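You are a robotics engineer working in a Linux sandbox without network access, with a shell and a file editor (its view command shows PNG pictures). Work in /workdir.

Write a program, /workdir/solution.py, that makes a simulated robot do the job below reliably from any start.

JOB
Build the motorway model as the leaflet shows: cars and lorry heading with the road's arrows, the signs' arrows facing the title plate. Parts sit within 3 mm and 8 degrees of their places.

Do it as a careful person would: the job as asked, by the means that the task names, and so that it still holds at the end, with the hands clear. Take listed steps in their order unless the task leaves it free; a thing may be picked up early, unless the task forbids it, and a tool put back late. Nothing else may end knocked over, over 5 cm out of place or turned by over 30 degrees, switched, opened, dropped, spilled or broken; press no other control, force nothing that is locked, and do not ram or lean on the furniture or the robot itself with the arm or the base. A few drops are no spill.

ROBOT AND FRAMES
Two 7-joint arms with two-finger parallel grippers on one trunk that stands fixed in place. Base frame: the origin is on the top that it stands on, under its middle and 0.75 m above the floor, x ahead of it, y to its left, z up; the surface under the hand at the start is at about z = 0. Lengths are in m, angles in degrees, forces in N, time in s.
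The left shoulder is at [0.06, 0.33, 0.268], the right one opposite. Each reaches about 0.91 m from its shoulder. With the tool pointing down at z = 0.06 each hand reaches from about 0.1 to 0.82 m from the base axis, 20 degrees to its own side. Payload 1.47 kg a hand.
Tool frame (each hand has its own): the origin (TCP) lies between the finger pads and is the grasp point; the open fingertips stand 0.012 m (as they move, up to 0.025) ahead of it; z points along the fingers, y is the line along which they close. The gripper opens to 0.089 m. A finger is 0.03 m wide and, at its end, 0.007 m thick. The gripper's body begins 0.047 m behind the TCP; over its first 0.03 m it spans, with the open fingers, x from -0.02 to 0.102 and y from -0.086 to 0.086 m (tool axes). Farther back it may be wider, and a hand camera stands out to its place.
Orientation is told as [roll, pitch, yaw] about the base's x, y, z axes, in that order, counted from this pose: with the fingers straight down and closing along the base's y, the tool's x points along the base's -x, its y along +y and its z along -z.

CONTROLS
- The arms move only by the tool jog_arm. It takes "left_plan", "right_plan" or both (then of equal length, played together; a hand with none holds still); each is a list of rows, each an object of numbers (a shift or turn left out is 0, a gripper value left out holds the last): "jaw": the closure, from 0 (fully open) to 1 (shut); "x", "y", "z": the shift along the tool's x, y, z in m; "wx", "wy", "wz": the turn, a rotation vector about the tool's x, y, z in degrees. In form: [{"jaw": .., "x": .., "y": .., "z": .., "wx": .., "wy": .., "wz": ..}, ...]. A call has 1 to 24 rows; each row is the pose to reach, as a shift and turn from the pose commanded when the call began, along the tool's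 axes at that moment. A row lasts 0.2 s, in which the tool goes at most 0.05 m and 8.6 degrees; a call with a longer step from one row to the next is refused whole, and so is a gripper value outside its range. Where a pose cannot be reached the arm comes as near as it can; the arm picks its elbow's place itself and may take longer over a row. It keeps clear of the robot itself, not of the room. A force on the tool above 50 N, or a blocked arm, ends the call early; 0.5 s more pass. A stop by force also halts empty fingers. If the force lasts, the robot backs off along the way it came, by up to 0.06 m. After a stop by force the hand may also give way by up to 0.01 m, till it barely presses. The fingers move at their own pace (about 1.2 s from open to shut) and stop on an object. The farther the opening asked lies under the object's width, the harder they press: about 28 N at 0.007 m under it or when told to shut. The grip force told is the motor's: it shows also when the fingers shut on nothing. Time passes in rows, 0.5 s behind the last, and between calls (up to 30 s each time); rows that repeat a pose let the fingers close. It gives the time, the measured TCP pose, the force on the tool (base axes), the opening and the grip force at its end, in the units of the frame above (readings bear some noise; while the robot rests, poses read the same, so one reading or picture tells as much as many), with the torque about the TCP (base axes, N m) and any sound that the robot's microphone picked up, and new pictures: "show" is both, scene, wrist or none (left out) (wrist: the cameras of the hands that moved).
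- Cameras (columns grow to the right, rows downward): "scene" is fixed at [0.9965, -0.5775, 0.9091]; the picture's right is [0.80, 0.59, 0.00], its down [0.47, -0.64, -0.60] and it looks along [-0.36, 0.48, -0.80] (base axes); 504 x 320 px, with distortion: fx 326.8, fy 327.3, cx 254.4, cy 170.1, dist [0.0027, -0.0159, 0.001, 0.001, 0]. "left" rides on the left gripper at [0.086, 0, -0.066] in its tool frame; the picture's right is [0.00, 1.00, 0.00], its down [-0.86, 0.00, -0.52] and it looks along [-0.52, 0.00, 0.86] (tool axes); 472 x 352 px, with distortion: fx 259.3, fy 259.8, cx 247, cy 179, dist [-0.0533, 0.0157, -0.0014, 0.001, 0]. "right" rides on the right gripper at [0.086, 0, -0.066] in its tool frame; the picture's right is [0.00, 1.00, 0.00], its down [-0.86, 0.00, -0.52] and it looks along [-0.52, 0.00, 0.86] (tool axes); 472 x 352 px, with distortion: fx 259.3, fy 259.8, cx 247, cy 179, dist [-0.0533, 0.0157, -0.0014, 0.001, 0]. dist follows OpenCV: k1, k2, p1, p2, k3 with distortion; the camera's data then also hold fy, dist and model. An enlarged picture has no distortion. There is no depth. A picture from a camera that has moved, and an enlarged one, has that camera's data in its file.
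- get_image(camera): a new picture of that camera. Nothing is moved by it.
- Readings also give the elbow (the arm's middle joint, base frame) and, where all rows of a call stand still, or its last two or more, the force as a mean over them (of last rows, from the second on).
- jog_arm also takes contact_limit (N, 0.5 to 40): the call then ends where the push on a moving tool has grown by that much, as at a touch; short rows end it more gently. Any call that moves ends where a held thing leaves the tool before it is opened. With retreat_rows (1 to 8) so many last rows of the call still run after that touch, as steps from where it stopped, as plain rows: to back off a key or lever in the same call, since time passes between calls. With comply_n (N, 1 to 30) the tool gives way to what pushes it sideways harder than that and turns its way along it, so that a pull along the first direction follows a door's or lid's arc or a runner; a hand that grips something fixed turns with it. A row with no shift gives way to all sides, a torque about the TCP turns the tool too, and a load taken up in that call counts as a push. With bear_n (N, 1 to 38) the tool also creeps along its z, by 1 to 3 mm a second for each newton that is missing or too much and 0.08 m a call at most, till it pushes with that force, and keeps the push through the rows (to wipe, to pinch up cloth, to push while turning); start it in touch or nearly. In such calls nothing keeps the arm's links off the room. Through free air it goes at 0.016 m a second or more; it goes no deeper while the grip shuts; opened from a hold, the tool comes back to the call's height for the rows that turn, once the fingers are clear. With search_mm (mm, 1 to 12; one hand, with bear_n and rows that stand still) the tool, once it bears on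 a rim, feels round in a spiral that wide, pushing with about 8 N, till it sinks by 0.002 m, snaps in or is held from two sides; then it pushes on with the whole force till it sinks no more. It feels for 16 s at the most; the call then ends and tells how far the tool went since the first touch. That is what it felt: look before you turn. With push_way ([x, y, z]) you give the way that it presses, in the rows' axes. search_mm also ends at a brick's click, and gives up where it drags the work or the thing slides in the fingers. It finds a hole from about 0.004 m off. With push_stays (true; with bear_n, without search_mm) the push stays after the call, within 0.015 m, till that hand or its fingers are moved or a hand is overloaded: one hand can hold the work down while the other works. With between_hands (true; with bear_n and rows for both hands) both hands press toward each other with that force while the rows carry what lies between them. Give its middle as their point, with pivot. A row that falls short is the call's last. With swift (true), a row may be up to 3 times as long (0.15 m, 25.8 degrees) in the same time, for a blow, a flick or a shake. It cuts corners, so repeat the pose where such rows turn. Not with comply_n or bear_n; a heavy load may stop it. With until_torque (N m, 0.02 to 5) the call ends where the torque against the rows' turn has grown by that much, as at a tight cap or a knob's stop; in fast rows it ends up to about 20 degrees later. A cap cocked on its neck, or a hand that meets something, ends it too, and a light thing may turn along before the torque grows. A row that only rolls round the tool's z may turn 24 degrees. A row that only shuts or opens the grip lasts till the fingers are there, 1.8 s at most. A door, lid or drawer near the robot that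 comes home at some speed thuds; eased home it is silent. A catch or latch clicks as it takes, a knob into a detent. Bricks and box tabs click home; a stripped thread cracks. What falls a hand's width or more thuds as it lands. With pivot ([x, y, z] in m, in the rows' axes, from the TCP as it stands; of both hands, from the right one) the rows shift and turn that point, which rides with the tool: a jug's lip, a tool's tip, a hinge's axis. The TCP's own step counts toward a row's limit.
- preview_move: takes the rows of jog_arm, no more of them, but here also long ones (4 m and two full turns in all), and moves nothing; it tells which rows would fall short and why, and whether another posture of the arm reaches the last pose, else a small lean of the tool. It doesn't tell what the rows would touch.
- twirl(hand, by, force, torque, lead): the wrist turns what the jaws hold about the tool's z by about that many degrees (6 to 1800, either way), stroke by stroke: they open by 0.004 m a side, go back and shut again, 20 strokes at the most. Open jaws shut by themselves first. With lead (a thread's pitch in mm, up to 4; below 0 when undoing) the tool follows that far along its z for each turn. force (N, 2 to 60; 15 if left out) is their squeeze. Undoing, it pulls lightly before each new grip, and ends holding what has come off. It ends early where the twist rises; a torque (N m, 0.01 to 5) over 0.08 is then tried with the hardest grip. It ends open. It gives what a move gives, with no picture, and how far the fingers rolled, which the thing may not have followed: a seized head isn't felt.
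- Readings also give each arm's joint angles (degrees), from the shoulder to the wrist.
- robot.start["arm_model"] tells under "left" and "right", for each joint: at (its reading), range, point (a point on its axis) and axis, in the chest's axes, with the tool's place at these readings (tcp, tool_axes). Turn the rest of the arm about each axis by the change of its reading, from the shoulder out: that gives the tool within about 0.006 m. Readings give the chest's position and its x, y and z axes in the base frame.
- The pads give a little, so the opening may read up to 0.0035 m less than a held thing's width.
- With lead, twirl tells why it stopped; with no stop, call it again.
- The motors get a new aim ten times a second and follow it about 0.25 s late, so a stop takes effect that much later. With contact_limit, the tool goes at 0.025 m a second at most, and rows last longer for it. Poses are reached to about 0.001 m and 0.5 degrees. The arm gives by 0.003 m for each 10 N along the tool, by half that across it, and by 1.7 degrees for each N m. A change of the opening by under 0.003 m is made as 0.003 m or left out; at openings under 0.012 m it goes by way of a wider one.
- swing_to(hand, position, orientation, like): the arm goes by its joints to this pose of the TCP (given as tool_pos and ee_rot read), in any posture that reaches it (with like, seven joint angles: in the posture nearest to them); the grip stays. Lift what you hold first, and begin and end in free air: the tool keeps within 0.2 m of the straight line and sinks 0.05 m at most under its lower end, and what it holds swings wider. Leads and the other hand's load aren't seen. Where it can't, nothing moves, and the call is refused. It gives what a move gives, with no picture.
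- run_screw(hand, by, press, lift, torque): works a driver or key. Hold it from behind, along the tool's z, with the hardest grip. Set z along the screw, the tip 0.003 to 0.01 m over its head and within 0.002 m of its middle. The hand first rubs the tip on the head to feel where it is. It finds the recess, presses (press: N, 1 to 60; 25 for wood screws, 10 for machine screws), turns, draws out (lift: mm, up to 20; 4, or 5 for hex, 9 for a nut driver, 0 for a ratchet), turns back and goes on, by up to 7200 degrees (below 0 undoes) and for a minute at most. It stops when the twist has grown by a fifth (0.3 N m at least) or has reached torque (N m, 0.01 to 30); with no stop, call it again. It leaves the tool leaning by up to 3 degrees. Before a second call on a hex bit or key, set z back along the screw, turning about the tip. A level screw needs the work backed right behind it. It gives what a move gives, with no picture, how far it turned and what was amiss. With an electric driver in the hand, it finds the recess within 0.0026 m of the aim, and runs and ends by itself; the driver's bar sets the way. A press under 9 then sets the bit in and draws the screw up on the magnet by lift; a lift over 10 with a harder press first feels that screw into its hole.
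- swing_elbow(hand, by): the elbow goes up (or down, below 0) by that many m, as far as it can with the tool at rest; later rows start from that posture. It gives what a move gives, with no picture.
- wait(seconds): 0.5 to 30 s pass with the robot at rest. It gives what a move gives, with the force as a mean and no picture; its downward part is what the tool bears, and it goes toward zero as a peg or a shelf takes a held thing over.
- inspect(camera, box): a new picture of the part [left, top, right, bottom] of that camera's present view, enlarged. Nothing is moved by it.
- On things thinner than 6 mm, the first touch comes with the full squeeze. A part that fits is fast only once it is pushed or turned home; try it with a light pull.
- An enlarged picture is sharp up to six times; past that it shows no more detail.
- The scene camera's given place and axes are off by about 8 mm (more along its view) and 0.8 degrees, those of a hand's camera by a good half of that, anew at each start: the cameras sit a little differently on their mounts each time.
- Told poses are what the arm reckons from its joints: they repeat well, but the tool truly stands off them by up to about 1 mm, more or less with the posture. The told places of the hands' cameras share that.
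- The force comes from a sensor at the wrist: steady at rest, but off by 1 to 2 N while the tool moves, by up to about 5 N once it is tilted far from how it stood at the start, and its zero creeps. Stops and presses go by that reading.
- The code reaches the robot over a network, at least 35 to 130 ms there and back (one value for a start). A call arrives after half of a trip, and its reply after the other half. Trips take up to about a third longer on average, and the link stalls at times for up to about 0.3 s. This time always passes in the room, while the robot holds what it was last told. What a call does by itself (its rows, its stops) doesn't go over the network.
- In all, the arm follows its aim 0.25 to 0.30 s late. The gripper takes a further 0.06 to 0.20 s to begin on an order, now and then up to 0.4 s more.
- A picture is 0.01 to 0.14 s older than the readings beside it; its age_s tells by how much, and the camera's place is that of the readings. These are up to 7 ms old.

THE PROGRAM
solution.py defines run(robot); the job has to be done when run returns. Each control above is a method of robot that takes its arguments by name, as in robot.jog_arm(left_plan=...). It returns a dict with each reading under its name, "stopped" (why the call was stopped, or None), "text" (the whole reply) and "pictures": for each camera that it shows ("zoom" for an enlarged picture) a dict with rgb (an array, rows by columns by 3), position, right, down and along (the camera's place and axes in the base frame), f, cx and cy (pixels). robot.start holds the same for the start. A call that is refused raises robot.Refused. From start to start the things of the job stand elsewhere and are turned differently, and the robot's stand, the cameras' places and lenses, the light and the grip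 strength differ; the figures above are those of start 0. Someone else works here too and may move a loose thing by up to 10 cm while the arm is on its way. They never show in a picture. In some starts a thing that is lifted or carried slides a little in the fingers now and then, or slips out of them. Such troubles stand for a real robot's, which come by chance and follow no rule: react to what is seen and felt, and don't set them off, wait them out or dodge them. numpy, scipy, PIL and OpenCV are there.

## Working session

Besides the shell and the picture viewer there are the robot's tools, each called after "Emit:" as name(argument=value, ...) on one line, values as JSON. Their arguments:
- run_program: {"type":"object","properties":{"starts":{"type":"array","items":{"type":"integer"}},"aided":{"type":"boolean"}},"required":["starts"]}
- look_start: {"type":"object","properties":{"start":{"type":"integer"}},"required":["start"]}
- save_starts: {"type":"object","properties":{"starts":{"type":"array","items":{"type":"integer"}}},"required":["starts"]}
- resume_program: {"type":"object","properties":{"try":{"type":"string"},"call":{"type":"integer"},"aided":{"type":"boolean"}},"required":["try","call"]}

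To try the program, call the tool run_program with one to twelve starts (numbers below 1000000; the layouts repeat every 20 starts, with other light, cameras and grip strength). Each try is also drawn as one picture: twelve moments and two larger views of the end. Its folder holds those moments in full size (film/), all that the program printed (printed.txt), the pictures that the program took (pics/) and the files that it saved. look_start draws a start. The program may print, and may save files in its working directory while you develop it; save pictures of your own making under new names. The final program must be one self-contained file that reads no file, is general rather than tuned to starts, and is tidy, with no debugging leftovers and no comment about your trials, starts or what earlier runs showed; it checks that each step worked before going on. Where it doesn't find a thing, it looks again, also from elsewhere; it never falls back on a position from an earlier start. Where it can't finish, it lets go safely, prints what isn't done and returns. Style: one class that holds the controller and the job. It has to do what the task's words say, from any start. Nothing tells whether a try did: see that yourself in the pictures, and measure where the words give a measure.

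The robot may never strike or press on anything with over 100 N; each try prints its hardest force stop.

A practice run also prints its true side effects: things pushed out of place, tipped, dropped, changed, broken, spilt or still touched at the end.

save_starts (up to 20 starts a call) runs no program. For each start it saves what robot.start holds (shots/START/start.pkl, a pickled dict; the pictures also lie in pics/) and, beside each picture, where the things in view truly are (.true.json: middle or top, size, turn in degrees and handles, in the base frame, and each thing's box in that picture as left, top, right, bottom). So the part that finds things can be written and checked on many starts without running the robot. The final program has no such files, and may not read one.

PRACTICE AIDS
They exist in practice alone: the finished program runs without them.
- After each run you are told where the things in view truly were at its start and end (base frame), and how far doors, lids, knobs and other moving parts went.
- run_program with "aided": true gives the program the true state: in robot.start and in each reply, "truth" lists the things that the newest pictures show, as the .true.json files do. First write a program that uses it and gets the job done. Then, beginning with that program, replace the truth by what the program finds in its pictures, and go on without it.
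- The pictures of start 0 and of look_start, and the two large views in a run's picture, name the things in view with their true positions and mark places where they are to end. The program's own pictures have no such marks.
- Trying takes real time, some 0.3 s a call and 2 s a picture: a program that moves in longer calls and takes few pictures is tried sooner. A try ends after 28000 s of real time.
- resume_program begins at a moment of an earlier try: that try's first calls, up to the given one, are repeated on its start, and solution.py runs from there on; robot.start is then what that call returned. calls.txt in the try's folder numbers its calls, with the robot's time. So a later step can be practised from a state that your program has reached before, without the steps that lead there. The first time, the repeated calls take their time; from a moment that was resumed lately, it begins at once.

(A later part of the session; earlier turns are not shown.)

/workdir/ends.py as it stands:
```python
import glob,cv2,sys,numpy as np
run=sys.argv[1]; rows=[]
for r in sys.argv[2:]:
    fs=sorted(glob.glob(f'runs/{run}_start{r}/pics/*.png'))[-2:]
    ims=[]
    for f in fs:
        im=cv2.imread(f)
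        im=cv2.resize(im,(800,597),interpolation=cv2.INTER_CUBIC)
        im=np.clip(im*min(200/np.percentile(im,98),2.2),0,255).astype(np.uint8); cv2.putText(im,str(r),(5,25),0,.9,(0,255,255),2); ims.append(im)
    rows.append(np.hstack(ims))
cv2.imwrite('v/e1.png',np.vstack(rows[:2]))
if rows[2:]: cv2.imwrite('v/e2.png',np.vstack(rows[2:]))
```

```bash
cd /workdir && cat src/c_vision.py src/d_search.py
```

```text
# ---------------------------------------------------------------- pictures

DARK = 25.0  # added to the brightness that contrasts are measured against


def project(view, points):
    """Pixels and depths of points given in the camera's axes."""
    depth = np.maximum(points[..., 2], 1e-3)
    return points[..., :2] / depth[..., None] * view.f + view.centre, depth


def in_picture(view, pixels, border=2):
    rows, columns = view.image.shape[:2]
    return ((pixels[..., 0] > border) & (pixels[..., 0] < columns - 1 - border)
            & (pixels[..., 1] > border) & (pixels[..., 1] < rows - 1 - border))


def hidden(planes, points, eye, margin):
    """Whether a solid, swollen by the margin, stands between the points and the eye."""
    near = points @ planes[:, :3].T + planes[:, 3] - margin
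    far = planes[:, :3] @ eye + planes[:, 3] - margin
    crossing = near / np.where(np.abs(near - far) < 1e-12, 1e-12, near - far)
    enters = np.where(near > 0, np.where(far > 0, 2, crossing), 0).max(1)
    return enters < np.where((near <= 0) & (far > 0), crossing, 1).min(1)


def unblocked(points, eye, blockers):
    """Which points no blocker, a shape with its pose in the points' axes, hides."""
    clear = np.ones(len(points), bool)
    for shape, pose in blockers:
        back = inverse(pose)
        spots, source = carry(back, points), carry(back, eye[None])[0]
        miss = np.linalg.norm(np.cross(shape.middle - source, unit(spots - source)), axis=1)
        near = np.flatnonzero(miss < np.linalg.norm(shape.size) / 2 + 2 * MM)
        for planes in shape.planes if len(near) else ():
            clear[near[hidden(planes, spots[near], source, 0.8 * MM)]] = False
    return clear


def facing_edges(shape, eye, index=slice(None)):
    """For one eye or many: which edge samples show, where they lie and which way is across them."""
    sight = unit(eye[..., None, :] - shape.points[index])
    one, two = (shape.one[index] * sight).sum(-1), (shape.two[index] * sight).sum(-1)
    rim = (one > 0) != (two > 0)
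    across = unit(np.cross(shape.along[index], sight))
    across *= np.where((across * shape.out[index]).sum(-1) < 0, -1, 1)[..., None]
    bulge = np.where(rim[..., None], across, shape.out[index])
    shown = rim | shape.sharp[index] & (np.minimum(one, two) > 0.15)
    return shown, shape.points[index] + shape.rounding[index, None] * bulge, across


def visible(shape, pose, view, points, shown, owner=-1):
    """Which of the shown points lie in the view, hidden by no solid but their owner."""
    seen = inverse(view.pose) @ pose
    eye = inverse(seen)[:3, 3]
    pixels, depth = project(view, carry(seen, points))
    keep = shown & in_picture(view, pixels, 3) & (depth > 0.02)
    for k, planes in enumerate(shape.planes):
        rest = keep & (owner != k)
        keep[rest] = ~hidden(planes, points[rest], eye, -0.25 * MM)
    blockers = [(other, inverse(pose) @ place) for other, place in view.blockers]
    keep[keep] = unblocked(points[keep], eye, blockers)
    return keep, pixels[keep], depth[keep]


def outline(shape, pose, view):
    """The edge samples that the view shows, with pixels, normals and how a step moves them."""
    seen = inverse(view.pose) @ pose
    shown, points, across = facing_edges(shape, inverse(seen)[:3, 3])
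    keep, pixels, depth = visible(shape, pose, view, points, shown, shape.owner)
    across, points = across[keep], points[keep]
    tilt = (across @ seen[:3, :3].T)[:, :2]
    gain = view.f / depth / np.linalg.norm(tilt, axis=1)
    return Record(index=np.flatnonzero(keep), pixels=pixels, normals=unit(tilt), gain=gain,
                  slope=np.c_[across, np.cross(points, across)] * gain[:, None])


def contrast(view, line, brighter, reach):
    """How sharply the picture changes across each edge sample, pixel by pixel along its normal."""
    steps = np.arange(-reach - 3, reach + 4)
    along = line.normals[:, ::-1] * [-1, 1]
    profile = 0
    for aside in (-1.5, 0, 1.5):
        spots = (line.pixels + aside * along)[:, None] + steps[:, None] * line.normals[:, None]
        profile = profile + cv2.remap(view.image, spots.astype(np.float32), None, cv2.INTER_LINEAR,
                                      borderMode=cv2.BORDER_REPLICATE)
    light = profile[..., 0]
    change = (profile[:, 2:-4] - profile[:, 4:-2]) / 2
    ridge = (light[:, 2:-4] + light[:, 3:-3] + light[:, 4:-2]) / 6 - (light[:, :-6] + light[:, 6:]) / 4
    kind = brighter[:, None]
    strength = np.where(kind == 0, np.linalg.norm(change, axis=2),
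                        np.sign(kind) * np.where(np.abs(kind) == RIDGE, ridge, change[..., 0]))
    return np.maximum(strength, 0) / (light.mean(1, keepdims=True) + 3 * DARK)


def match(view, line, brighter, spread):
    """Each sample's distance to the likeliest edge within about the spread (pixels), and that
    edge's worth from 0 to 1."""
    reach = int(2.5 * spread) + 2
    strength = contrast(view, line, brighter, reach)
    before, here, after = strength[:, :-2], strength[:, 1:-1], strength[:, 2:]
    peak = (here >= before) & (here > after)
    place = np.arange(1 - reach, reach) + np.clip(
        0.5 * (after - before) / np.maximum(2 * here - before - after, 1e-6), -0.5, 0.5)
    worth = peak * here ** 2 / (here ** 2 + view.faint ** 2)
    rank = worth * (here + 1e-6) ** 0.3 * np.exp(-0.5 * (place / spread) ** 2)
    best = np.arange(len(rank)), rank.argmax(1)
    return place[best], worth[best]


def fit(shape, pose, views, guess, weights, spreads=(3, 2, 1, 0.5, 0.3)):
    """Moves a pose till the shape's edges lie on those in the views.

    The guess holds the pose with its weights; the spreads (mm) tell how far off the edges are
    sought in each round."""
    result = Record(pose=pose, weights=np.zeros((6, 6)), support=0.0, count=0)
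    for spread in spreads:
        slopes, gaps, worths, scales = [], [], [], []
        for view in views:
            line = outline(shape, result.pose, view)
            if len(line.index):
                scale = max(spread * MM * np.median(line.gain), 0.9)
                gap, worth = match(view, line, shape.brighter[line.index], scale)
                slopes.append(line.slope), gaps.append(gap), worths.append(worth)
                scales.append(np.full(len(gap), scale))
        if not slopes:
            break
        slope, gap, worth, scale = map(np.concatenate, (slopes, gaps, worths, scales))
        pull, step = offset(result.pose, guess), np.zeros(6)
        for narrowing in (1.0, 0.8, 0.6, 0.6):
            weight = worth / (1 + ((gap - slope @ step) / (narrowing * scale)) ** 2) ** 2 / scale ** 2
            result.weights = slope.T @ (slope * weight[:, None]) / 2
            step = np.linalg.solve(result.weights + weights, slope.T @ (weight * gap) / 2 + weights @ pull)
        result.pose, result.count = nudged(result.pose, step), len(gap)
        result.support = np.mean(worth * np.exp(-0.5 * ((gap - slope @ step) / scale) ** 2))
    return result


def with_blockers(view, blockers):
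    return Record(**{**vars(view), "blockers": blockers, "clear": None})


def showing(shape, pose, views):
    """The nearest few of the views that have a shape at this pose in their picture."""
    middle = middle_of(shape, pose)
    near = [view for view in views if np.linalg.norm(view.pose[:3, 3] - middle) < 0.55
            and in_picture(view, project(view, carry(inverse(view.pose), middle[None])[0])[0], 0)]
    return sorted(near, key=lambda view: np.linalg.norm(view.pose[:3, 3] - middle) / view.f)[:4]


def camera_pose(picture):
    axes = np.array([picture["right"], picture["down"], picture["along"]]).T
    return frame(picture["position"], Rotation.from_matrix(axes).as_matrix())


def develop(picture, cast=0.0):
    """A view without distortion, as brightness and two colour differences. The cast is the hue
    that the camera adds."""
    rgb, f, centre = picture["rgb"], picture["f"], np.array([picture["cx"], picture["cy"]])
    if "dist" in picture:
        lens = np.array([[f, 0, centre[0]], [0, picture["fy"], centre[1]], [0, 0, 1]])
        ideal = np.array([[f, 0, centre[0]], [0, f, centre[1]], [0, 0, 1]])
        rgb = cv2.undistort(rgb, lens, np.array(picture["dist"], float), None, ideal)
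    smooth = cv2.GaussianBlur(rgb.astype(np.float32), (0, 0), 0.7)
    image = smooth @ np.float32([[0.3, 1, 0.5], [0.5, -1, 0.5], [0.2, 0, -1]])
    change = np.linalg.norm(image[:, 2:] - image[:, :-2], axis=2) / 2
    grain = np.median(change / (image[:, 1:-1, 0] + DARK))
    return Record(rgb=np.rint(smooth).astype(np.uint8), image=image, f=f, centre=centre, cast=cast,
                  faint=max(2 * grain, 0.008), maps={}, pose=camera_pose(picture), blockers=[], clear=None)


# ---------------------------------------------------------------- searching

# Each paint looks like some mix of two colours, give or take a spread in hue.
PAINTS = {
    "grey": ((99, 118, 131), (125, 126, 122), 0.08), "white": ((122, 141, 153), (150, 151, 146), 0.08),
    "dark": ((33, 38, 45), (42, 42, 42), 0.12), "road": ((50, 58, 66), (70, 73, 74), 0.08),
    "grass": ((42, 75, 36), (68, 85, 62), 0.1), "green": ((40, 85, 36), (58, 80, 52), 0.11),
    "red": ((150, 32, 30), (95, 55, 55), 0.14), "yellow": ((170, 140, 25), (135, 120, 60), 0.12),
    "blue": ((22, 58, 122), (74, 100, 145), 0.14), "teal": ((8, 85, 58), (58, 90, 78), 0.13),
    "orange": ((165, 88, 15), (150, 110, 77), 0.13), "brown": ((52, 44, 38), (46, 44, 42), 0.09),
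    "azure": ((15, 70, 112), (54, 100, 144), 0.14), "mat": ((76, 71, 60), (160, 122, 80), 0.06),
}
ROAD_HUE = np.array([-0.11, 0.09])
BINS = 8  # directions of edges
SEARCH_STEP = 0.004  # between the spots at which a part is sought


def hue(rgb):
    logs = np.log(np.asarray(rgb, np.float32) + 8)
    return logs[..., ::2] - logs[..., 1:2]


def swell(image, radius):
    size = 2 * int(radius) + 1
    return cv2.dilate(image, cv2.getStructuringElement(cv2.MORPH_ELLIPSE, (size, size)))


def paint_map(view, paint):
    """How well each pixel agrees with a paint, in per cent."""
    if paint not in view.maps:
        first, second, spread = PAINTS[paint]
        away, way = hue(view.rgb) - view.cast - hue(first), hue(second) - hue(first)
        away -= np.clip(away @ way / (way @ way), 0, 1)[..., None] * way
        misfit = (away ** 2).sum(-1) / spread ** 2
        lighter = np.log((view.rgb.sum(-1, np.float32) + 24) / (sum(first) + 24))
        misfit += (np.maximum(lighter - 0.7, 0) / 0.5) ** 2 * (paint in ("dark", "brown"))
        misfit += (np.maximum(-lighter - 0.8, 0) / 0.3) ** 2
        view.maps[paint] = np.rint(100 * np.exp(-misfit / 2)).astype(np.uint8)
    return view.maps[paint]


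def road_cast(base, pose, view):
    """The hue that a camera adds, going by the colour of the road."""
    pixels = visible(base, pose, view, base.skin, base.paint == "road")[1]
    return np.median(sample(np.moveaxis(hue(view.rgb), -1, 0), pixels), axis=1) - ROAD_HUE


def edge_maps(view, radius):
    """For each direction, how clearly (per cent) an edge runs that way within the radius of each pixel."""
    if radius not in view.maps:
        dx, dy = (cv2.Sobel(view.image, -1, *order, ksize=1) / 2 for order in ((1, 0), (0, 1)))
        double = (dx * dx - dy * dy).sum(-1) + 2j * (dx * dy).sum(-1)
        strength = np.sqrt(np.abs(double)) / (view.image[..., 0] + DARK)
        angle = np.angle(double) / 2
        pixels = np.stack(np.meshgrid(*map(np.arange, strength.shape[::-1])), -1).astype(np.float32)
        normal = np.stack([np.cos(angle), np.sin(angle)], -1).astype(np.float32)
        worth = strength ** 2 / (strength ** 2 + (2 * view.faint) ** 2)
        for side in (1, -1):
            worth *= strength >= cv2.remap(strength, pixels + side * normal, None, cv2.INTER_LINEAR)
        maps = np.array([swell((worth * np.maximum(np.cos(2 * (angle - k * np.pi / BINS)), 0) ** 2)
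                               .astype(np.float32), radius) for k in range(BINS)])
        maps = np.array([cv2.GaussianBlur(m, (0, 0), 0.4 * radius) for m in maps])
        maps -= 0.5 * cv2.GaussianBlur(maps.mean(0), (0, 0), 3.0 * radius)
        view.maps[radius] = np.rint(100 * maps).astype(np.int8)
    return view.maps[radius]


def direction_bins(normals):
    return np.round(np.arctan2(normals[..., 1], normals[..., 0]) * BINS / np.pi).astype(int) % BINS


def sample(image, pixels):
    rows, columns = image.shape[-2:]
    return image[..., np.clip(pixels[..., 1] + 0.5, 0, rows - 1).astype(int),
                 np.clip(pixels[..., 0] + 0.5, 0, columns - 1).astype(int)]


def sees(view, points, border=6):
    """Which points near the table the view shows past what blocks it."""
    if view.clear is None:
        rows, columns = view.image.shape[:2]
        pixels = np.stack(np.meshgrid(np.arange(0, columns, 4), np.arange(0, rows, 4)), -1)
        rays = np.insert((pixels - view.centre) / view.f, 2, 1, -1) @ view.pose[:3, :3].T
        eye = view.pose[:3, 3]
        ground = eye + rays * (eye[2] - 0.025) / np.maximum(-rays[..., 2:], 0.1)
        view.clear = unblocked(ground.reshape(-1, 3), eye, view.blockers).reshape(pixels.shape[:2])
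    pixels, depth = project(view, carry(inverse(view.pose), points))
    return in_picture(view, pixels, border) & sample(view.clear, pixels / 4), pixels, depth


def unexplained(line, view, background):
    """Which edge samples do not run along an edge of the shapes behind them."""
    free = np.ones(len(line.index), bool)
    for other in (outline(shape, pose, view) for shape, pose in background):
        between = line.pixels[:, None] - other.pixels
        free &= ~((np.abs((between * other.normals).sum(-1)) < 2.5)
                  & (np.linalg.norm(between, axis=-1) < 4 * MM * other.gain + 1)
                  & (np.abs(line.normals @ other.normals.T) > 0.95)).any(1)
    return free


def appraise(shape, pose, views, background=()):
    """How well the edges and colours in the views bear out a pose, and how much of it they show.
    Edges that the background explains do not count."""
    edges, colours, share = [], [], 0.0
    for view in views:
        line = outline(shape, pose, view)
        sight = unit((inverse(pose) @ view.pose)[:3, 3] - shape.skin)
        front = (shape.normals * sight).sum(1) > 0.25
        keep, pixels, _ = visible(shape, pose, view, shape.skin, front)
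        free = np.flatnonzero(unexplained(line, view, background))
        if len(free) and keep.any():
            radius = int(np.clip(shape.slack * np.median(line.gain), 1, 3))
            found = sample(edge_maps(view, radius), line.pixels)
            edges.append(found[direction_bins(line.normals[free]), free])
            colours += [sample(paint_map(view, paint), pixels[shape.paint[keep] == paint])
                        for paint in np.unique(shape.paint[keep])]
            share += keep.sum() / front.sum()
    if not edges:
        return Record(edges=0.0, share=0.0, score=0.0)
    edges, colours = np.concatenate(edges).mean() / 100, np.concatenate(colours).mean() / 100
    return Record(edges=edges, share=share, score=max(edges, 0) * np.sqrt(colours))


def match_tile(shape, poses, spots, view, step):
    """Scores the poses, moved to each of some spots that lie close together, in one view."""
    seen = inverse(view.pose) @ frame(spots.mean(0)) @ poses
    eyes = inverse(seen)[:, :3, 3]
    known, pixels, depth = sees(view, np.r_[spots, spots.mean(0)[None]] + middle_of(shape, poses[0]))
    radius = max(int(round(0.7 * step * view.f / depth[-1])), 1)
    rows, columns = view.image.shape[:2]

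    def mean(maps, layers, points, shown):
        shown[:, 0] = True
        pose, index = np.nonzero(shown)
        at = np.round(project(view, carry(seen, points))[0][pose, index]).astype(np.int32)
        moved = np.round(pixels[:-1] - pixels[-1]).astype(np.int32)
        u, v = (at[:, 0] + moved[:, :1]).clip(0, columns - 1), (at[:, 1] + moved[:, 1:]).clip(0, rows - 1)
        values = maps.take((layers[pose, index].astype(np.int32) * rows + v) * columns + u)
        counts = shown.sum(1)
        return np.add.reduceat(values, np.cumsum(counts) - counts, 1, np.float32) / counts / 100

    shown, points, across = facing_edges(shape, eyes, slice(None, None, len(shape.points) // 200 + 1))
    edges = mean(edge_maps(view, radius), direction_bins(across @ seen[:, :3, :3].swapaxes(1, 2)),
                 points, shown)
    some = slice(None, None, len(shape.skin) // 80 + 1)
    paints, layers = np.unique(shape.paint[some], return_inverse=True)
    shown = (shape.normals[some] * unit(eyes[:, None] - shape.skin[some])).sum(-1) > 0.25
    colours = mean(np.array([paint_map(view, paint) for paint in paints]),
                   np.broadcast_to(layers, shown.shape), shape.skin[some], shown)
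    return known[:-1, None] * np.maximum(edges, 0) * np.sqrt(colours), known[:-1]


def sift(shape, rest, spots, views, step):
    """The spots where the views show the shape's main colour, and edges near by."""
    paints, counts = np.unique(shape.paint, return_counts=True)
    votes, looks = np.zeros(len(spots)), np.zeros(len(spots))
    for view in views:
        known, pixels, depth = sees(view, spots + middle_of(shape, rest))
        if known.any():
            scale = view.f / np.median(depth[known])
            painted = swell(paint_map(view, paints[counts.argmax()]), 1.3 * step * scale + 1)
            width = 2 * int((0.5 * np.median(shape.size) + step) * scale) + 1
            lively = cv2.dilate(edge_maps(view, 1).max(0).astype(np.int16), np.ones((width, width)))
            votes += known * sample((painted > 40) & (lively > 45), pixels)
            looks += known
    return spots[votes > 0.49 * looks]


def propose(shape, rest, sweep, spots, views, step):
    """Likely poses with their scores: the shape at rest on one of the spots, which are a step
    apart, and turned by up to the sweep (degrees)."""
    radius = np.linalg.norm(carry(rest, shape.corners)[:, :2], axis=1).max()
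    count = int(np.ceil(np.radians(sweep) * radius / (1.5 * step))) + 1
    poses = turn("z", np.arange(count) * sweep / count) @ rest
    tiles = np.unique(np.floor(spots[:, :2] / (9 * step)), axis=0, return_inverse=True)[1].ravel()
    known, _, depths = map(np.array, zip(*[sees(view, spots + middle_of(shape, rest)) for view in views]))
    detail = known * np.array([[view.f] for view in views]) / depths
    found = []
    for tile in (tiles == k for k in np.unique(tiles)):
        results = [match_tile(shape, poses, spots[tile], views[k], step)
                   for k in np.argsort(-detail[:, tile].sum(1))[:2] if known[k, tile].any()]
        if results:
            scores = sum(r[0] for r in results) / (sum(r[1] for r in results)[:, None] + 0.3)
            for sector in np.array_split(np.arange(count), min(count, max(sweep // 90, 1))):
                pose = sector[scores[:, sector].max(0).argmax()]
                spot = scores[:, pose].argmax()
                found.append((scores[spot, pose], frame(spots[tile][spot]) @ poses[pose]))
    return found


def best_fit(shape, guesses, views, millimetres, degrees, spreads, parent=np.eye(4)):
    """The best of the fits from some guesses, with its score. The guesses may be off by so much
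    along and about the parent's axes; the first is preferred a little."""
    results = []
    for guess in guesses:
        weights = trust(millimetres, degrees, inverse(parent) @ guess)
        found = fit(shape, guess, views, guess, weights, spreads)
        verdict = appraise(shape, found.pose, views)
        found.score, found.share = verdict.score, verdict.share
        results.append(found)
    return max(results, key=lambda found: found.score + 0.02 * (found is results[0]))


def likeliest(proposals, count):
    return [pose for _, pose in sorted(proposals, key=lambda proposal: -proposal[0])[:count]]


def likely_poses(shape, rests, spots, views, count):
    """The likeliest poses of a part on some spots; each of its rests comes with a sweep."""
    return likeliest([proposal for rest, sweep in rests for proposal in propose(
        shape, rest, sweep, sift(shape, rest, spots, views, SEARCH_STEP), views, SEARCH_STEP)], count)


def seek(shape, rest, sweep, spots, views, step):
    """The best fit of a large thing that rests on one of the spots, in views that may be some
    millimetres off."""
    guesses = likeliest(propose(shape, rest, sweep, spots, views, step), 8)
    return best_fit(shape, guesses or [frame(spots.mean(0)) @ rest], views, (15, 15, 8), (0.7, 0.7, 5),
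                    step / MM * np.array([1.2, 0.9, 0.6, 0.4, 0.3]))


def fit_perched(kind, goal, views):
    """The best fit of a part that is over its place, but may stand on top of a peg."""
    slope = np.degrees(kind.peg_height / max(kind.shape.size[0], 0.05))
    aslant = shift(z=kind.peg_height / 2) @ turn("y", (slope, -slope))
    guesses = goal @ np.array([np.eye(4), shift(z=kind.peg_height), *aslant])
    return best_fit(kind.shape, guesses, showing(kind.shape, goal, views), (3, 3, 1), (0.7, 0.7, 4),
                    (3, 2, 1, 0.6))


def levelled(rest, pose):
    """The nearest pose that is the rest, shifted and turned on the level."""
    upright = pose @ inverse(rest)
    return shift(*upright[:2, 3]) @ turn("z", heading(upright)) @ rest


def overlap(one, pose, other, other_pose):
    """The share of one shape's skin that lies in or on another shape."""
    points = carry(inverse(other_pose) @ pose, one.skin[::3])
    return np.any([inside(planes, points, 1.5 * MM) for planes in other.planes], axis=0).mean()


def clash(one, pose, other, other_pose):
    """Whether two shapes take up the same room."""
    return max(overlap(one, pose, other, other_pose), overlap(other, other_pose, one, pose)) > 0.1


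def mark_sighting(kind, pose, views):
    """How unevenly bright the line of a kind's mark is, if the views show that it is there;
    -1 if they show that it is not; else 0."""
    if not kind.mark:
        return 0
    start, end = kind.mark.corners
    across = np.cross(unit(end - start), kind.mark.normal) * MM
    points = np.concatenate([np.linspace(start, end, 45) + k * across for k in (-1.5, 0, 1.5)])
    best, uneven = 0.6, np.nan
    for view in views:
        sight = (inverse(pose) @ view.pose)[:3, 3] - points.mean(0)
        facing = unit(sight) @ kind.mark.normal
        detail = facing * view.f * MM / np.linalg.norm(sight)
        if facing < 0.4 or detail < best:
            continue
        found = best_fit(kind.shape, [pose], [view], 1, 0.5, (1.5, 0.8, 0.5))
        keep, pixels, _ = visible(kind.shape, found.pose, view, points, np.ones(len(points), bool))
        if found.score > 0.33 and keep.all():
            light = sample(view.image[..., 0], pixels).reshape(3, -1).mean(0)
            light = np.convolve(light, np.array([1, 2, 3, 3, 2, 1]) / 12, "valid")
            shading = np.linspace(light[:3].mean(), light[-3:].mean(), len(light))
            best, uneven = detail, np.ptp(light - shading) / (light.mean() + DARK)
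    return uneven if uneven > 0.26 and best > 0.85 else -1 if uneven < 0.16 else 0


def open_ways(kind, fits, views):
    """Of the fits of a part each way round, those that the views leave open, the best first; and
    the normals of the faces that have yet to be seen to tell them apart."""
    fits = sorted(fits, key=lambda found: -found.score - 0.03 * found.pose[2, 2])
    if not kind.mark:
        fits = [found for found in fits if found.score > fits[0].score - 0.09]
        return fits, [side * fits[0].pose[:3, 0] for side in (1, -1) if len(fits) > 1]
    fits = [found for found in fits if found.score > fits[0].score - 0.15]
    marks = [mark_sighting(kind, found.pose, views) for found in fits]
    if max(marks) > 0:
        return [fits[np.argmax(marks)]], []
    unseen = [found for found, mark in zip(fits, marks) if mark == 0]
    normals = [found.pose[:3, :3] @ kind.mark.normal for found in unseen]
    return (sorted(unseen or fits, key=lambda found: -round(found.pose[2, 2])),
            [normal for normal in normals if normal[2] > -0.5])
```

```bash
cd /workdir && cat src/e_arms.py
```

```text
# ---------------------------------------------------------------- arms and grippers

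FULL_OPENING = 0.089
PLAY = 0.011  # how much wider than a part the fingers open
STAND_OFF = 0.085  # how far ahead of the tool a part is when it is looked at before a grip
DRAW_BACK = 0.075  # about how far the tool then is from the grip
CAMERA = np.array([0.086, 0.0, -0.066])
WRIST = (0.247, 0.076)  # how far the wrist's axis lies behind the tool's origin, and aside
ARM_LENGTH = 0.643
LINK_RADIUS = 0.048
# Twists of the upper arm, with their costs. The last two turn the shoulder right round.
TWISTS = ((-25, 0.2), (-50, 0.5), (-155, 1.2), (-125, 1.5))
DOWN = turn("y", 180)
# Boxes round the gripper's body, the wrist and the camera (mm, tool axes, the half with y > 0).
BODY = [((-27, 0, -100), (27, 54, -47)), ((-40, 0, -165), (40, 55, -100)),
        ((-46, 0, -290), (46, 46, -165)), ((-62, 0, -127), (-34, 20, -83)),
        ((70, 0, -106), (114, 20, -63)), ((27, 0, -135), (90, 10, -90))]


def arm_model(start, name):
    """An arm at the start. Its camera is told to sit at the mount; the lens is the pose of the
    true camera in the told one's axes."""
    model = start["arm_model"][name]
    chest = frame(start["chest position"], np.transpose(start["chest axes"]))
    tool = chest @ frame(model["tcp"], Rotation.from_matrix(np.transpose(model["tool_axes"])).as_matrix())
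    return Record(name=name, zero=np.radians(model["at"]), limits=np.radians(model["range"]).T,
                  points=carry(chest, np.array(model["point"])),
                  axes=unit(np.array(model["axis"]) @ chest[:3, :3].T), tool=tool,
                  mount=inverse(tool) @ camera_pose(start["pictures"][name]), lens=np.eye(4),
                  cast=np.zeros(2), sightings=0, aim=tool, load=None, regrip=False, parked=False,
                  failures=[])


def forward(arm, joints):
    """For rows of joint angles: the tool's pose, and a point and the axis of each joint."""
    turns = ((joints - arm.zero)[..., None] * arm.axes).reshape(-1, 3)
    turns = Rotation.from_rotvec(turns).as_matrix().reshape(-1, 7, 3, 3)
    axes, place = np.tile(np.eye(3), (len(joints), 1, 1)), np.zeros(3)
    points, directions = [], []
    for k in range(7):
        points.append(axes @ arm.points[k] + place), directions.append(axes @ arm.axes[k])
        axes = axes @ turns[:, k]
        place = points[-1] - axes @ arm.points[k]
    return frame(place, axes) @ arm.tool, np.stack(points, 1), np.stack(directions, 1)


def reach(arm, tools, near=None, twist=0.0):
    """Joint angles for tool poses, elbow up, and the strain of each posture (infinite where
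    the pose is out of reach). They change as little as may be from the joints near, as they do in
    rows; without these, the upper arm has the given twist."""
    if near is None:
        x, y = (tools[:, :3, 3] - 0.2 * tools[:, :3, 2] - arm.points[0]).T[:2]
        joints = np.tile([0, 0.3 * np.cos(twist), twist, 1.5, 0, 1.2, 0], (len(tools), 1))
        joints[:, 0] = np.arctan2(y, x) * arm.axes[0, 2] - twist
        roll = inverse(forward(arm, joints)[0]) @ tools
        joints[:, 6] = (np.arctan2(roll[:, 1, 0] - roll[:, 0, 1], roll[:, 0, 0] + roll[:, 1, 1])
                        * (arm.axes[6] @ arm.tool[:3, 2]))
    else:
        joints = np.array(np.broadcast_to(near, (len(tools), 7)))
    for _ in range(12):
        now, points, axes = forward(arm, joints)
        error = np.c_[tools[:, :3, 3] - now[:, :3, 3],
                      0.15 * np.cross(now[:, :3, :3], tools[:, :3, :3], axis=1).sum(2)]
        slopes = np.concatenate([np.cross(axes, now[:, None, :3, 3] - points), 0.3 * axes], 2)
        slopes[:, 2] *= near is not None
        square = slopes.swapaxes(1, 2) @ slopes
        step = (slopes @ np.linalg.solve(square + 1e-4 * np.eye(6), error[..., None]))[..., 0]
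        joints += step / np.maximum(np.abs(step).max(1, keepdims=True) / 0.5, 1)
        joints[:, 3] = np.maximum(joints[:, 3], np.radians(30))
    if near is None:
        joints[:, 1:] = (joints[:, 1:] + np.pi) % (2 * np.pi) - np.pi
    spare = np.minimum(joints - arm.limits[0], arm.limits[1] - joints).min(1)
    agility = np.sqrt(np.abs(np.linalg.eigvalsh(square)[:, 0]))
    strain = 0.5 * shortfall(spare / np.radians(20)) + 0.3 * shortfall(agility / 0.06)
    return joints, np.where((np.linalg.norm(error, axis=1) < MM) & (spare > 0), strain, np.inf)


def links(arm, joints):
    """The middles of balls that fill the upper arm, the underside of its bracket, the forearm and
    the wrist."""
    _, points, axes = forward(arm, joints)
    shoulder, upper = points[:, 1], unit(points[:, 2] - points[:, 1])
    bracket = [shoulder - 0.018 * UP + along * upper + aside * axes[:, 1] * arm.axes[0, 2]
               for along, aside in product((0, 0.04, 0.08, 0.11), (0, 0.035, 0.065, 0.095))]
    wrist = [points[:, 5] + aside * axes[:, 5] for aside in (-0.05, 0, 0.05)]
    return np.stack([*bracket, *np.linspace(shoulder, points[:, 2], 9)[3:],
                     *np.linspace(points[:, 3], points[:, 4], 9), *wrist], 1)


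def cargo(arm, but=None):
    """Points on what the arm holds, in tool axes, unless that is the part to leave out."""
    if arm.load is None or arm.load is but:
        return np.zeros((0, 3))
    cloud = arm.load.shape.cloud
    return carry(arm.held, cloud[::len(cloud) // 150 + 1])


def shortfall(share):
    """The cost of having only this share of the room that is wished."""
    return (1 / np.clip(share, 0.05, 1) - 1) ** 2


def fingertip(opening):
    """How far the fingertips stand ahead of the tool's origin."""
    return np.sqrt(0.055 ** 2 - (opening / 2 - 0.009) ** 2) - 0.0297


def finger_boxes(opening):
    """Boxes round one finger, from its pad back to its knuckle."""
    half, tip = opening / 2 / MM, fingertip(opening) / MM
    knuckle = 38 + 55 * np.sin(np.arcsin((half - 9) / 55) + 0.54)
    return np.array([((-16, half, tip - 41), (16, half + 7, tip)),
                     ((-9, half, tip - 41), (9, half + 13, tip - 9)),
                     ((-15, half, tip - 75), (15, half + 18, tip - 39)),
                     ((-8, half, tip - 75), (8, half + 33, tip - 46)),
                     ((-8, half, -90), (8, knuckle, tip - 57))]) * MM


def gripper(shut, opened=0.0, drawn_back=0.0):
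    """Boxes round the half of the gripper with y > 0, as it opens and then draws back."""
    one, two = finger_boxes(shut), finger_boxes(max(opened, shut))
    fingers = np.stack([np.minimum(one, two)[:, 0], np.maximum(one, two)[:, 1]], 1)
    boxes = np.concatenate([fingers, np.array(BODY) * MM])
    boxes[:, 0, 2] -= drawn_back
    return boxes


def lattice(boxes):
    """Points on the gripper's boxes and on their mirror images."""
    points = np.concatenate([
        list(product(*[np.linspace(a, b, 2 + int((b - a) / step)) for a, b in box.T]))
        for box, step in zip(boxes, [0.02] + [0.06] * len(boxes))])
    return np.concatenate([points, points * [1, -1, 1]])


def gripper_gap(points, boxes):
    """The distance of points, in tool axes, from the gripper."""
    return box_gap(np.where([False, True, False], np.abs(points), points), boxes)


@lru_cache(None)
def fingers(millimetres):
    """The shape of both fingers at this opening, as far as they block the camera."""
    return build([block("dark", x, sorted(side * y), z) for side in (1, -1)
                  for x, y, z in finger_boxes(millimetres * MM).swapaxes(1, 2) / MM], (), 10, 20)


def grips_of(kind):
    """For each pair of faces of a kind of part: its width, how far the fingers open for it, the
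    tool's poses in the part's axes and the cost of each."""
    if kind.grips is None:
        kind.grips = []
        for hold in kind.holds:
            width = hold[1] * MM
            opened = max(width + PLAY, 0.016)
            poses, costs = map(np.concatenate, zip(*[
                grips_at(kind.shape, hold, opened, tilt, flip)
                for tilt, flip in product(range(-180, 180, 15), (0, 180))]))
            kind.grips += [Record(width=width, opened=opened, poses=turned @ poses, costs=costs)
                           for turned in kind.turns[:(kind.folds + 1) // 2]]
    return kind.grips


def grips_at(shape, hold, opened, tilt, flip):
    """Grips from one direction; they cost more as the pads get less of the faces, or get them
    off balance."""
    name, width, one, two, extra = hold
    axis = "xyz".index(name)
    face = np.array(list(product(*[np.linspace(a, b, 2 + int((b - a) / 2.5)) for a, b in (one, two)])))
    face = np.insert(face, axis, width / 2 if name == "z" else 0, 1)
    across = {"x": turn("z", 90), "y": np.eye(4), "z": turn("x", 90)}[name]
    axes = (across @ turn("y", 180 + tilt) @ turn("z", flip))[:3, :3]
    x, _, z = ((face - face.mean(0)) @ axes).T
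    step = 3.0 if np.ptp(one) < 4 else 6.0
    steps = int((x.max() + 11) / step)
    aside, depth = np.array(list(product(
        np.arange(-steps, steps + 1) * step,
        np.arange(z.min() + 2.5, z.max() + 13, max(1.5, z.max() / 6))))).T
    bite = np.minimum(15 - np.abs(x - aside[:, None]), depth[:, None] - z)
    touch = (bite > 0) & (depth[:, None] - z < 40)
    count = np.maximum(touch.sum(1), 1)
    most = len(face) * min(1, 30 / (one[1] - one[0])) * min(1, 40 / (two[1] - two[0]))
    lever = np.linalg.norm(touch @ face[:, :2] / count[:, None], axis=1)
    cost = (extra + 1.2 * np.maximum(1 - count / most, 0) + (lever / 20) ** 2
            + (5 / np.maximum((bite * touch).max(1), 0.1)) ** 2
            + 0.3 * ((touch @ x / count - aside) / 15) ** 2 + 0.004 * np.abs(depth))
    places = (face.mean(0) + np.outer(aside, axes[:, 0]) + np.outer(depth, axes[:, 2])) * MM
    cheap = cost < extra + 5.5
    poses = frame(places[cheap] - fingertip(width * MM) * axes[:, 2], axes)
    cloud = carry(inverse(poses), shape.cloud[::len(shape.cloud) // 300 + 1])
    free = ((gripper_gap(cloud - 2 * MM * UP, gripper((width + 2) * MM, opened)).min(1) > 0)
            & (gripper_gap(cloud, gripper(opened, opened, STAND_OFF)).min(1) > 2 * MM))
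    return poses[free], cost[cheap][free]


def rough_cost(arm, shape, poses, grips, easy_tilt):
    """A first cost of each grip on a part at each of some poses: the tool's tilt, and infinite
    where the fingers would be in the floor or the wrist too far from the shoulder."""
    upward = np.einsum("pi,gij->pgj", poses[:, 2], grips.poses)
    tilt = np.degrees(np.arccos(np.clip(-upward[..., 2], -1, 1)))
    lowest = (upward[..., 3] + fingertip(grips.width) * upward[..., 2]
              - 0.016 * np.abs(upward[..., 0]) - grips.opened / 2 * np.abs(upward[..., 1]))
    floor = carry(poses, shape.corners)[..., 2].min(1, keepdims=True)
    span = (carry(inverse(poses), arm.points[:1])
            - grips.poses[:, :3, 3] + WRIST[0] * grips.poses[:, :3, 2])
    along = (span * grips.poses[:, :3, 2]).sum(-1)
    across = np.sqrt(np.maximum((span ** 2).sum(-1) - along ** 2, 0)) - WRIST[1]
    possible = (tilt < 75) & (lowest > floor + 0.7 * MM) & (np.hypot(along, across) < ARM_LENGTH)
    return np.where(possible, (tilt / easy_tilt) ** 2, np.inf)


def stand_off(shape, grip):
    """The grip, drawn back to where the camera has a good view of the part."""
    return grip @ shift(z=middle_of(shape, inverse(grip))[2] - STAND_OFF)


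def fit_in_hand(shape, arm, views):
    """The fit of what an arm holds: as it was last seen, or sunk in the fingers, or, only if
    neither will do, slid and turned between them."""
    pose, spreads = arm.pose @ arm.held, (1.5, 1, 0.6, 0.4, 0.3)
    found = best_fit(shape, [pose], views, (1, 0.7, 0.7), (0.7, 1.2, 0.7), spreads, arm.pose)
    sunk = best_fit(shape, [shift(z=-z * MM) @ pose for z in (3, 6)], views, (0.6, 0.6, 2), 1, spreads)
    if sunk.score > found.score + 0.025 and sunk.pose[2, 3] < found.pose[2, 3] - 1.5 * MM:
        found = sunk
    if found.score > 0.42:
        return found
    pads = shift(z=fingertip(arm.grips.width) - 0.008)
    slides = [shift(x, 0, z) @ pads @ turn("y", angle) @ inverse(pads)
              for x, z, angle in product((0, 0.005, -0.005), (0, 0.005), (0, 10, -10))]
    slid = best_fit(shape, [arm.pose @ slide @ arm.held for slide in slides], views,
                    (4, 0.7, 4), (0.7, 8, 0.7), (2.5, *spreads), arm.pose)
    return slid if slid.score > found.score + 0.2 else found


def viewpoints(targets, distances, slants, step=15):
    """Tool poses from which the camera has one of the targets in the middle of its picture."""
    sights = turn("z", np.arange(0, 360, step))[:, None] @ DOWN @ turn("y", 28 - np.array(slants))
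    middles = CAMERA + np.outer(distances, turn("y", -28)[:3, 2])
    poses = frame(np.reshape(targets, (-1, 1, 1, 3))) @ sights.reshape(-1, 1, 4, 4) @ frame(-middles)
    return poses.reshape(-1, 4, 4)


def in_survey_view(points):
    """Whether points, in the camera's axes, lie well within a survey picture and clear of the
    open fingers."""
    x, y = np.moveaxis(points[..., :2] / np.maximum(points[..., 2:], MM), -1, 0)
    return (np.abs(x) < 0.6) & (np.abs(y) < 0.44) & ((y < 0.1) | (np.abs(x) < 0.35 + y / 3))


def in_steps(start, poses, length, degrees=8):
    """The way from a pose through some others, in steps short enough for a row."""
    steps = []
    for pose in poses:
        distance, angle = apart(start, pose)
        count = int(max(distance / length, angle / degrees)) + 1
        steps += list(nudged(start, np.outer(np.arange(1, count + 1) / count, offset(start, pose))))
        start = pose
    return np.array(steps)
```

Emit:
run_program(starts=[113,114,115,116])

```text
start 113: the program ran to its end; ended at 875 s after 507 calls; force stops 0; side effects: none; picture: runs/021_start113/film.png
truly, at the start (base frame, m): model base middle [0.502, -0.05, 0.018], turned 90.0 degrees; model hedge middle [0.461, 0.144, 0.014], turned 48.0 degrees; model hedge middle [0.367, 0.28, 0.014], turned -166.0 degrees; model hedge middle [0.437, 0.272, 0.014], turned -121.0 degrees; white model car middle [0.55, 0.191, 0.014], turned 111.0 degrees; yellow model car middle [0.672, 0.1, 0.014], turned 69.0 degrees; red model car middle [0.631, 0.379, 0.014], turned 0.0 degrees; model lorry middle [0.437, 0.373, 0.024], turned 32.0 degrees; model container middle [0.695, 0.241, 0.017], turned 87.0 degrees; model tree middle [0.552, 0.121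, 0.034], turned -144.0 degrees; model tree middle [0.555, 0.249, 0.034], turned -69.0 degrees; model tree middle [0.588, 0.347, 0.034], turned -74.0 degrees; gantry post middle [0.574, -0.237, 0.044], turned 148.0 degrees; model street lamp middle [0.597, -0.365, 0.051], turned 151.0 degrees; gantry post middle [0.521, -0.347, 0.044], turned 22.0 degrees; model street lamp middle [0.597, -0.44, 0.051], turned 169.0 degrees
truly, at the end (base frame, m): model base middle [0.502, -0.05, 0.018], turned 90.0 degrees; model hedge middle [0.502, -0.05, 0.03], turned 90.0 degrees; model hedge middle [0.406, -0.049, 0.03], turned 90.0 degrees; model hedge middle [0.598, -0.05, 0.03], turned -90.0 degrees; white model car middle [0.466, -0.118, 0.03], turned -90.0 degrees; yellow model car middle [0.552, -0.118, 0.03], turned -90.0 degrees; red model car middle [0.547, -0.016, 0.03], turned 90.0 degrees; model lorry middle [0.472, 0.018, 0.04], turned 90.0 degrees; model container middle [0.486, 0.018, 0.048], turned 90.0 degrees; model tree middle [0.509, -0.16, 0.05], turned -153.0 degrees; model tree middle [0.572, 0.06, 0.05], turned -75.0 degrees; model tree middle [0.599, -0.16, 0.05], turned -94.0 degrees; gantry post middle [0.402, 0.061, 0.06], turned 180.0 degrees; model street lamp middle [0.55, -0.05, 0.067], turned -91.0 degrees; gantry post middle [0.402, -0.16, 0.06], turned 0.0 degrees; model street lamp middle [0.453, -0.05, 0.067], turned -90.0 degrees
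Setback: the white car has slipped out of the fingers
The model is built.

start 114: the program ran to its end; ended at 769 s after 468 calls; force stops 0; side effects: none; picture: runs/021_start114/film.png
truly, at the start (base frame, m): model base middle [0.502, -0.3, 0.018], turned 90.0 degrees; model hedge middle [0.277, -0.035, 0.008], turned 54.0 degrees; model hedge middle [0.398, -0.133, 0.014], turned -95.0 degrees; model hedge middle [0.455, 0.017, 0.014], turned -96.0 degrees; white model car middle [0.517, -0.11, 0.014], turned 96.0 degrees; yellow model car middle [0.675, -0.179, 0.014], turned 43.0 degrees; red model car middle [0.593, -0.007, 0.014], turned -138.0 degrees; model lorry middle [0.352, 0.061, 0.022], turned 17.0 degrees; model container middle [0.579, 0.098, 0.019], turned 19.0 degrees; model tree middle [0.63, -0.103, 0.034], turned -28.0 degrees; model tree middle [0.513, -0.063, 0.034], turned 51.0 degrees; model tree middle [0.492, 0.066, 0.034], turned 140.0 degrees; gantry post middle [0.568, -0.476, 0.044], turned 153.0 degrees; model street lamp middle [0.597, -0.615, 0.051], turned 151.0 degrees; gantry post middle [0.449, -0.583, 0.044], turned -63.0 degrees; model street lamp middle [0.597, -0.69, 0.051], turned 169.0 degrees
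truly, at the end (base frame, m): model base middle [0.504, -0.299, 0.018], turned 90.0 degrees; model hedge middle [0.6, -0.3, 0.03], turned 90.0 degrees; model hedge middle [0.408, -0.299, 0.03], turned -91.0 degrees; model hedge middle [0.504, -0.299, 0.03], turned -90.0 degrees; white model car middle [0.469, -0.367, 0.03], turned -91.0 degrees; yellow model car middle [0.554, -0.367, 0.03], turned -90.0 degrees; red model car middle [0.549, -0.266, 0.03], turned 90.0 degrees; model lorry middle [0.474, -0.231, 0.04], turned 90.0 degrees; model container middle [0.489, -0.231, 0.048], turned 90.0 degrees; model tree middle [0.601, -0.41, 0.05], turned -65.0 degrees; model tree middle [0.511, -0.409, 0.05], turned 39.0 degrees; model tree middle [0.575, -0.19, 0.05], turned 89.0 degrees; gantry post middle [0.405, -0.189, 0.06], turned 180.0 degrees; model street lamp middle [0.456, -0.299, 0.067], turned -90.0 degrees; gantry post middle [0.404, -0.409, 0.06], turned 0.0 degrees; model street lamp middle [0.552, -0.3, 0.067], turned -90.0 degrees
A tree has left its place.
Setback: no pose to go to
Setback: no pose to go to
Setback: no pose to go to
Setback: no pose to go to
The model is built.

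start 115: the program ran to its end; ended at 967 s after 588 calls; force stops 0; side effects: none; picture: runs/021_start115/film.png
truly, at the start (base frame, m): model base middle [0.502, -0.3, 0.018], turned 90.0 degrees; model hedge middle [0.424, -0.132, 0.014], turned -73.0 degrees; model hedge middle [0.352, -0.004, 0.012], turned 44.0 degrees; model hedge middle [0.31, -0.053, 0.008], turned -90.0 degrees; white model car middle [0.638, 0.135, 0.014], turned -14.0 degrees; yellow model car middle [0.557, -0.133, 0.014], turned -87.0 degrees; red model car middle [0.465, 0.133, 0.014], turned -127.0 degrees; model lorry middle [0.357, 0.081, 0.024], turned -44.0 degrees; model container middle [0.69, -0.191, 0.018], turned 33.0 degrees; model tree middle [0.587, 0.053, 0.034], turned 141.0 degrees; model tree middle [0.546, -0.055, 0.034], turned -85.0 degrees; model tree middle [0.681, 0.079, 0.034], turned 174.0 degrees; gantry post middle [0.469, -0.784, 0.009], turned 142.0 degrees; model street lamp middle [0.597, -0.615, 0.051], turned 151.0 degrees; gantry post middle [0.515, -0.624, 0.044], turned 74.0 degrees; model street lamp middle [0.597, -0.69, 0.051], turned 169.0 degrees
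truly, at the end (base frame, m): model base middle [0.502, -0.301, 0.018], turned 90.0 degrees; model hedge middle [0.406, -0.3, 0.03], turned -90.0 degrees; model hedge middle [0.502, -0.3, 0.03], turned 90.0 degrees; model hedge middle [0.598, -0.301, 0.03], turned -90.0 degrees; white model car middle [0.467, -0.369, 0.03], turned -91.0 degrees; yellow model car middle [0.552, -0.368, 0.03], turned -90.0 degrees; red model car middle [0.547, -0.267, 0.03], turned 89.0 degrees; model lorry middle [0.472, -0.232, 0.04], turned 90.0 degrees; model container middle [0.486, -0.232, 0.048], turned -90.0 degrees; model tree middle [0.599, -0.411, 0.05], turned 106.0 degrees; model tree middle [0.509, -0.411, 0.05], turned -90.0 degrees; model tree middle [0.572, -0.191, 0.05], turned -166.0 degrees; gantry post middle [0.402, -0.41, 0.06], turned 180.0 degrees; model street lamp middle [0.453, -0.3, 0.067], turned -90.0 degrees; gantry post middle [0.402, -0.19, 0.06], turned 90.0 degrees; model street lamp middle [0.55, -0.301, 0.067], turned -91.0 degrees
Setback: the white car has slipped out of the fingers
Setback: the white car has slipped out of the fingers
Setback: the post has slid too far in the fingers
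Setback: no pose to go to
The model is built.

start 116: the program ran to its end; ended at 1029 s after 628 calls; force stops 0; side effects: none; picture: runs/021_start116/film.png
truly, at the start (base frame, m): model base middle [0.502, 0.0, 0.018], turned 90.0 degrees; model hedge middle [0.384, 0.18, 0.014], turned -33.0 degrees; model hedge middle [0.346, 0.258, 0.008], turned -44.0 degrees; model hedge middle [0.425, 0.253, 0.014], turned -19.0 degrees; white model car middle [0.585, 0.262, 0.014], turned -14.0 degrees; yellow model car middle [0.568, 0.396, 0.014], turned 82.0 degrees; red model car middle [0.546, 0.453, 0.012], turned 33.0 degrees; model lorry middle [0.422, 0.46, 0.022], turned 172.0 degrees; model container middle [0.667, 0.178, 0.019], turned 4.0 degrees; model tree middle [0.535, 0.191, 0.034], turned -36.0 degrees; model tree middle [0.676, 0.403, 0.034], turned 137.0 degrees; model tree middle [0.646, 0.335, 0.034], turned 143.0 degrees; gantry post middle [0.412, -0.181, 0.044], turned 177.0 degrees; model street lamp middle [0.597, -0.315, 0.051], turned 151.0 degrees; gantry post middle [0.517, -0.363, 0.044], turned -17.0 degrees; model street lamp middle [0.597, -0.39, 0.051], turned 169.0 degrees
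truly, at the end (base frame, m): model base middle [0.504, 0.0, 0.018], turned 90.0 degrees; model hedge middle [0.408, 0.0, 0.03], turned -90.0 degrees; model hedge middle [0.6, 0.0, 0.03], turned -90.0 degrees; model hedge middle [0.504, 0.001, 0.03], turned -90.0 degrees; white model car middle [0.469, -0.068, 0.03], turned -90.0 degrees; yellow model car middle [0.554, -0.068, 0.03], turned -90.0 degrees; red model car middle [0.549, 0.034, 0.03], turned 90.0 degrees; model lorry middle [0.474, 0.068, 0.04], turned 90.0 degrees; model container middle [0.487, 0.068, 0.048], turned -90.0 degrees; model tree middle [0.512, -0.109, 0.05], turned -37.0 degrees; model tree middle [0.574, 0.11, 0.05], turned 101.0 degrees; model tree middle [0.602, -0.11, 0.05], turned 130.0 degrees; gantry post middle [0.404, 0.11, 0.06], turned 178.0 degrees; model street lamp middle [0.552, 0.001, 0.067], turned -90.0 degrees; gantry post middle [0.404, -0.11, 0.06], turned 0.0 degrees; model street lamp middle [0.456, 0.0, 0.067], turned -91.0 degrees
Setback: the yellow car has slipped out of the fingers
Setback: the yellow car does not lie as it did
Setback: the red car has slipped out of the fingers
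Setback: the beam does not go onto its peg
The beam does not sit in its place.
Setback: the beam does not lie as it did
The model is built.
```

```bash
cd /workdir && python3 ends.py 021 113 114 115 116
```

```text
(no output)
```

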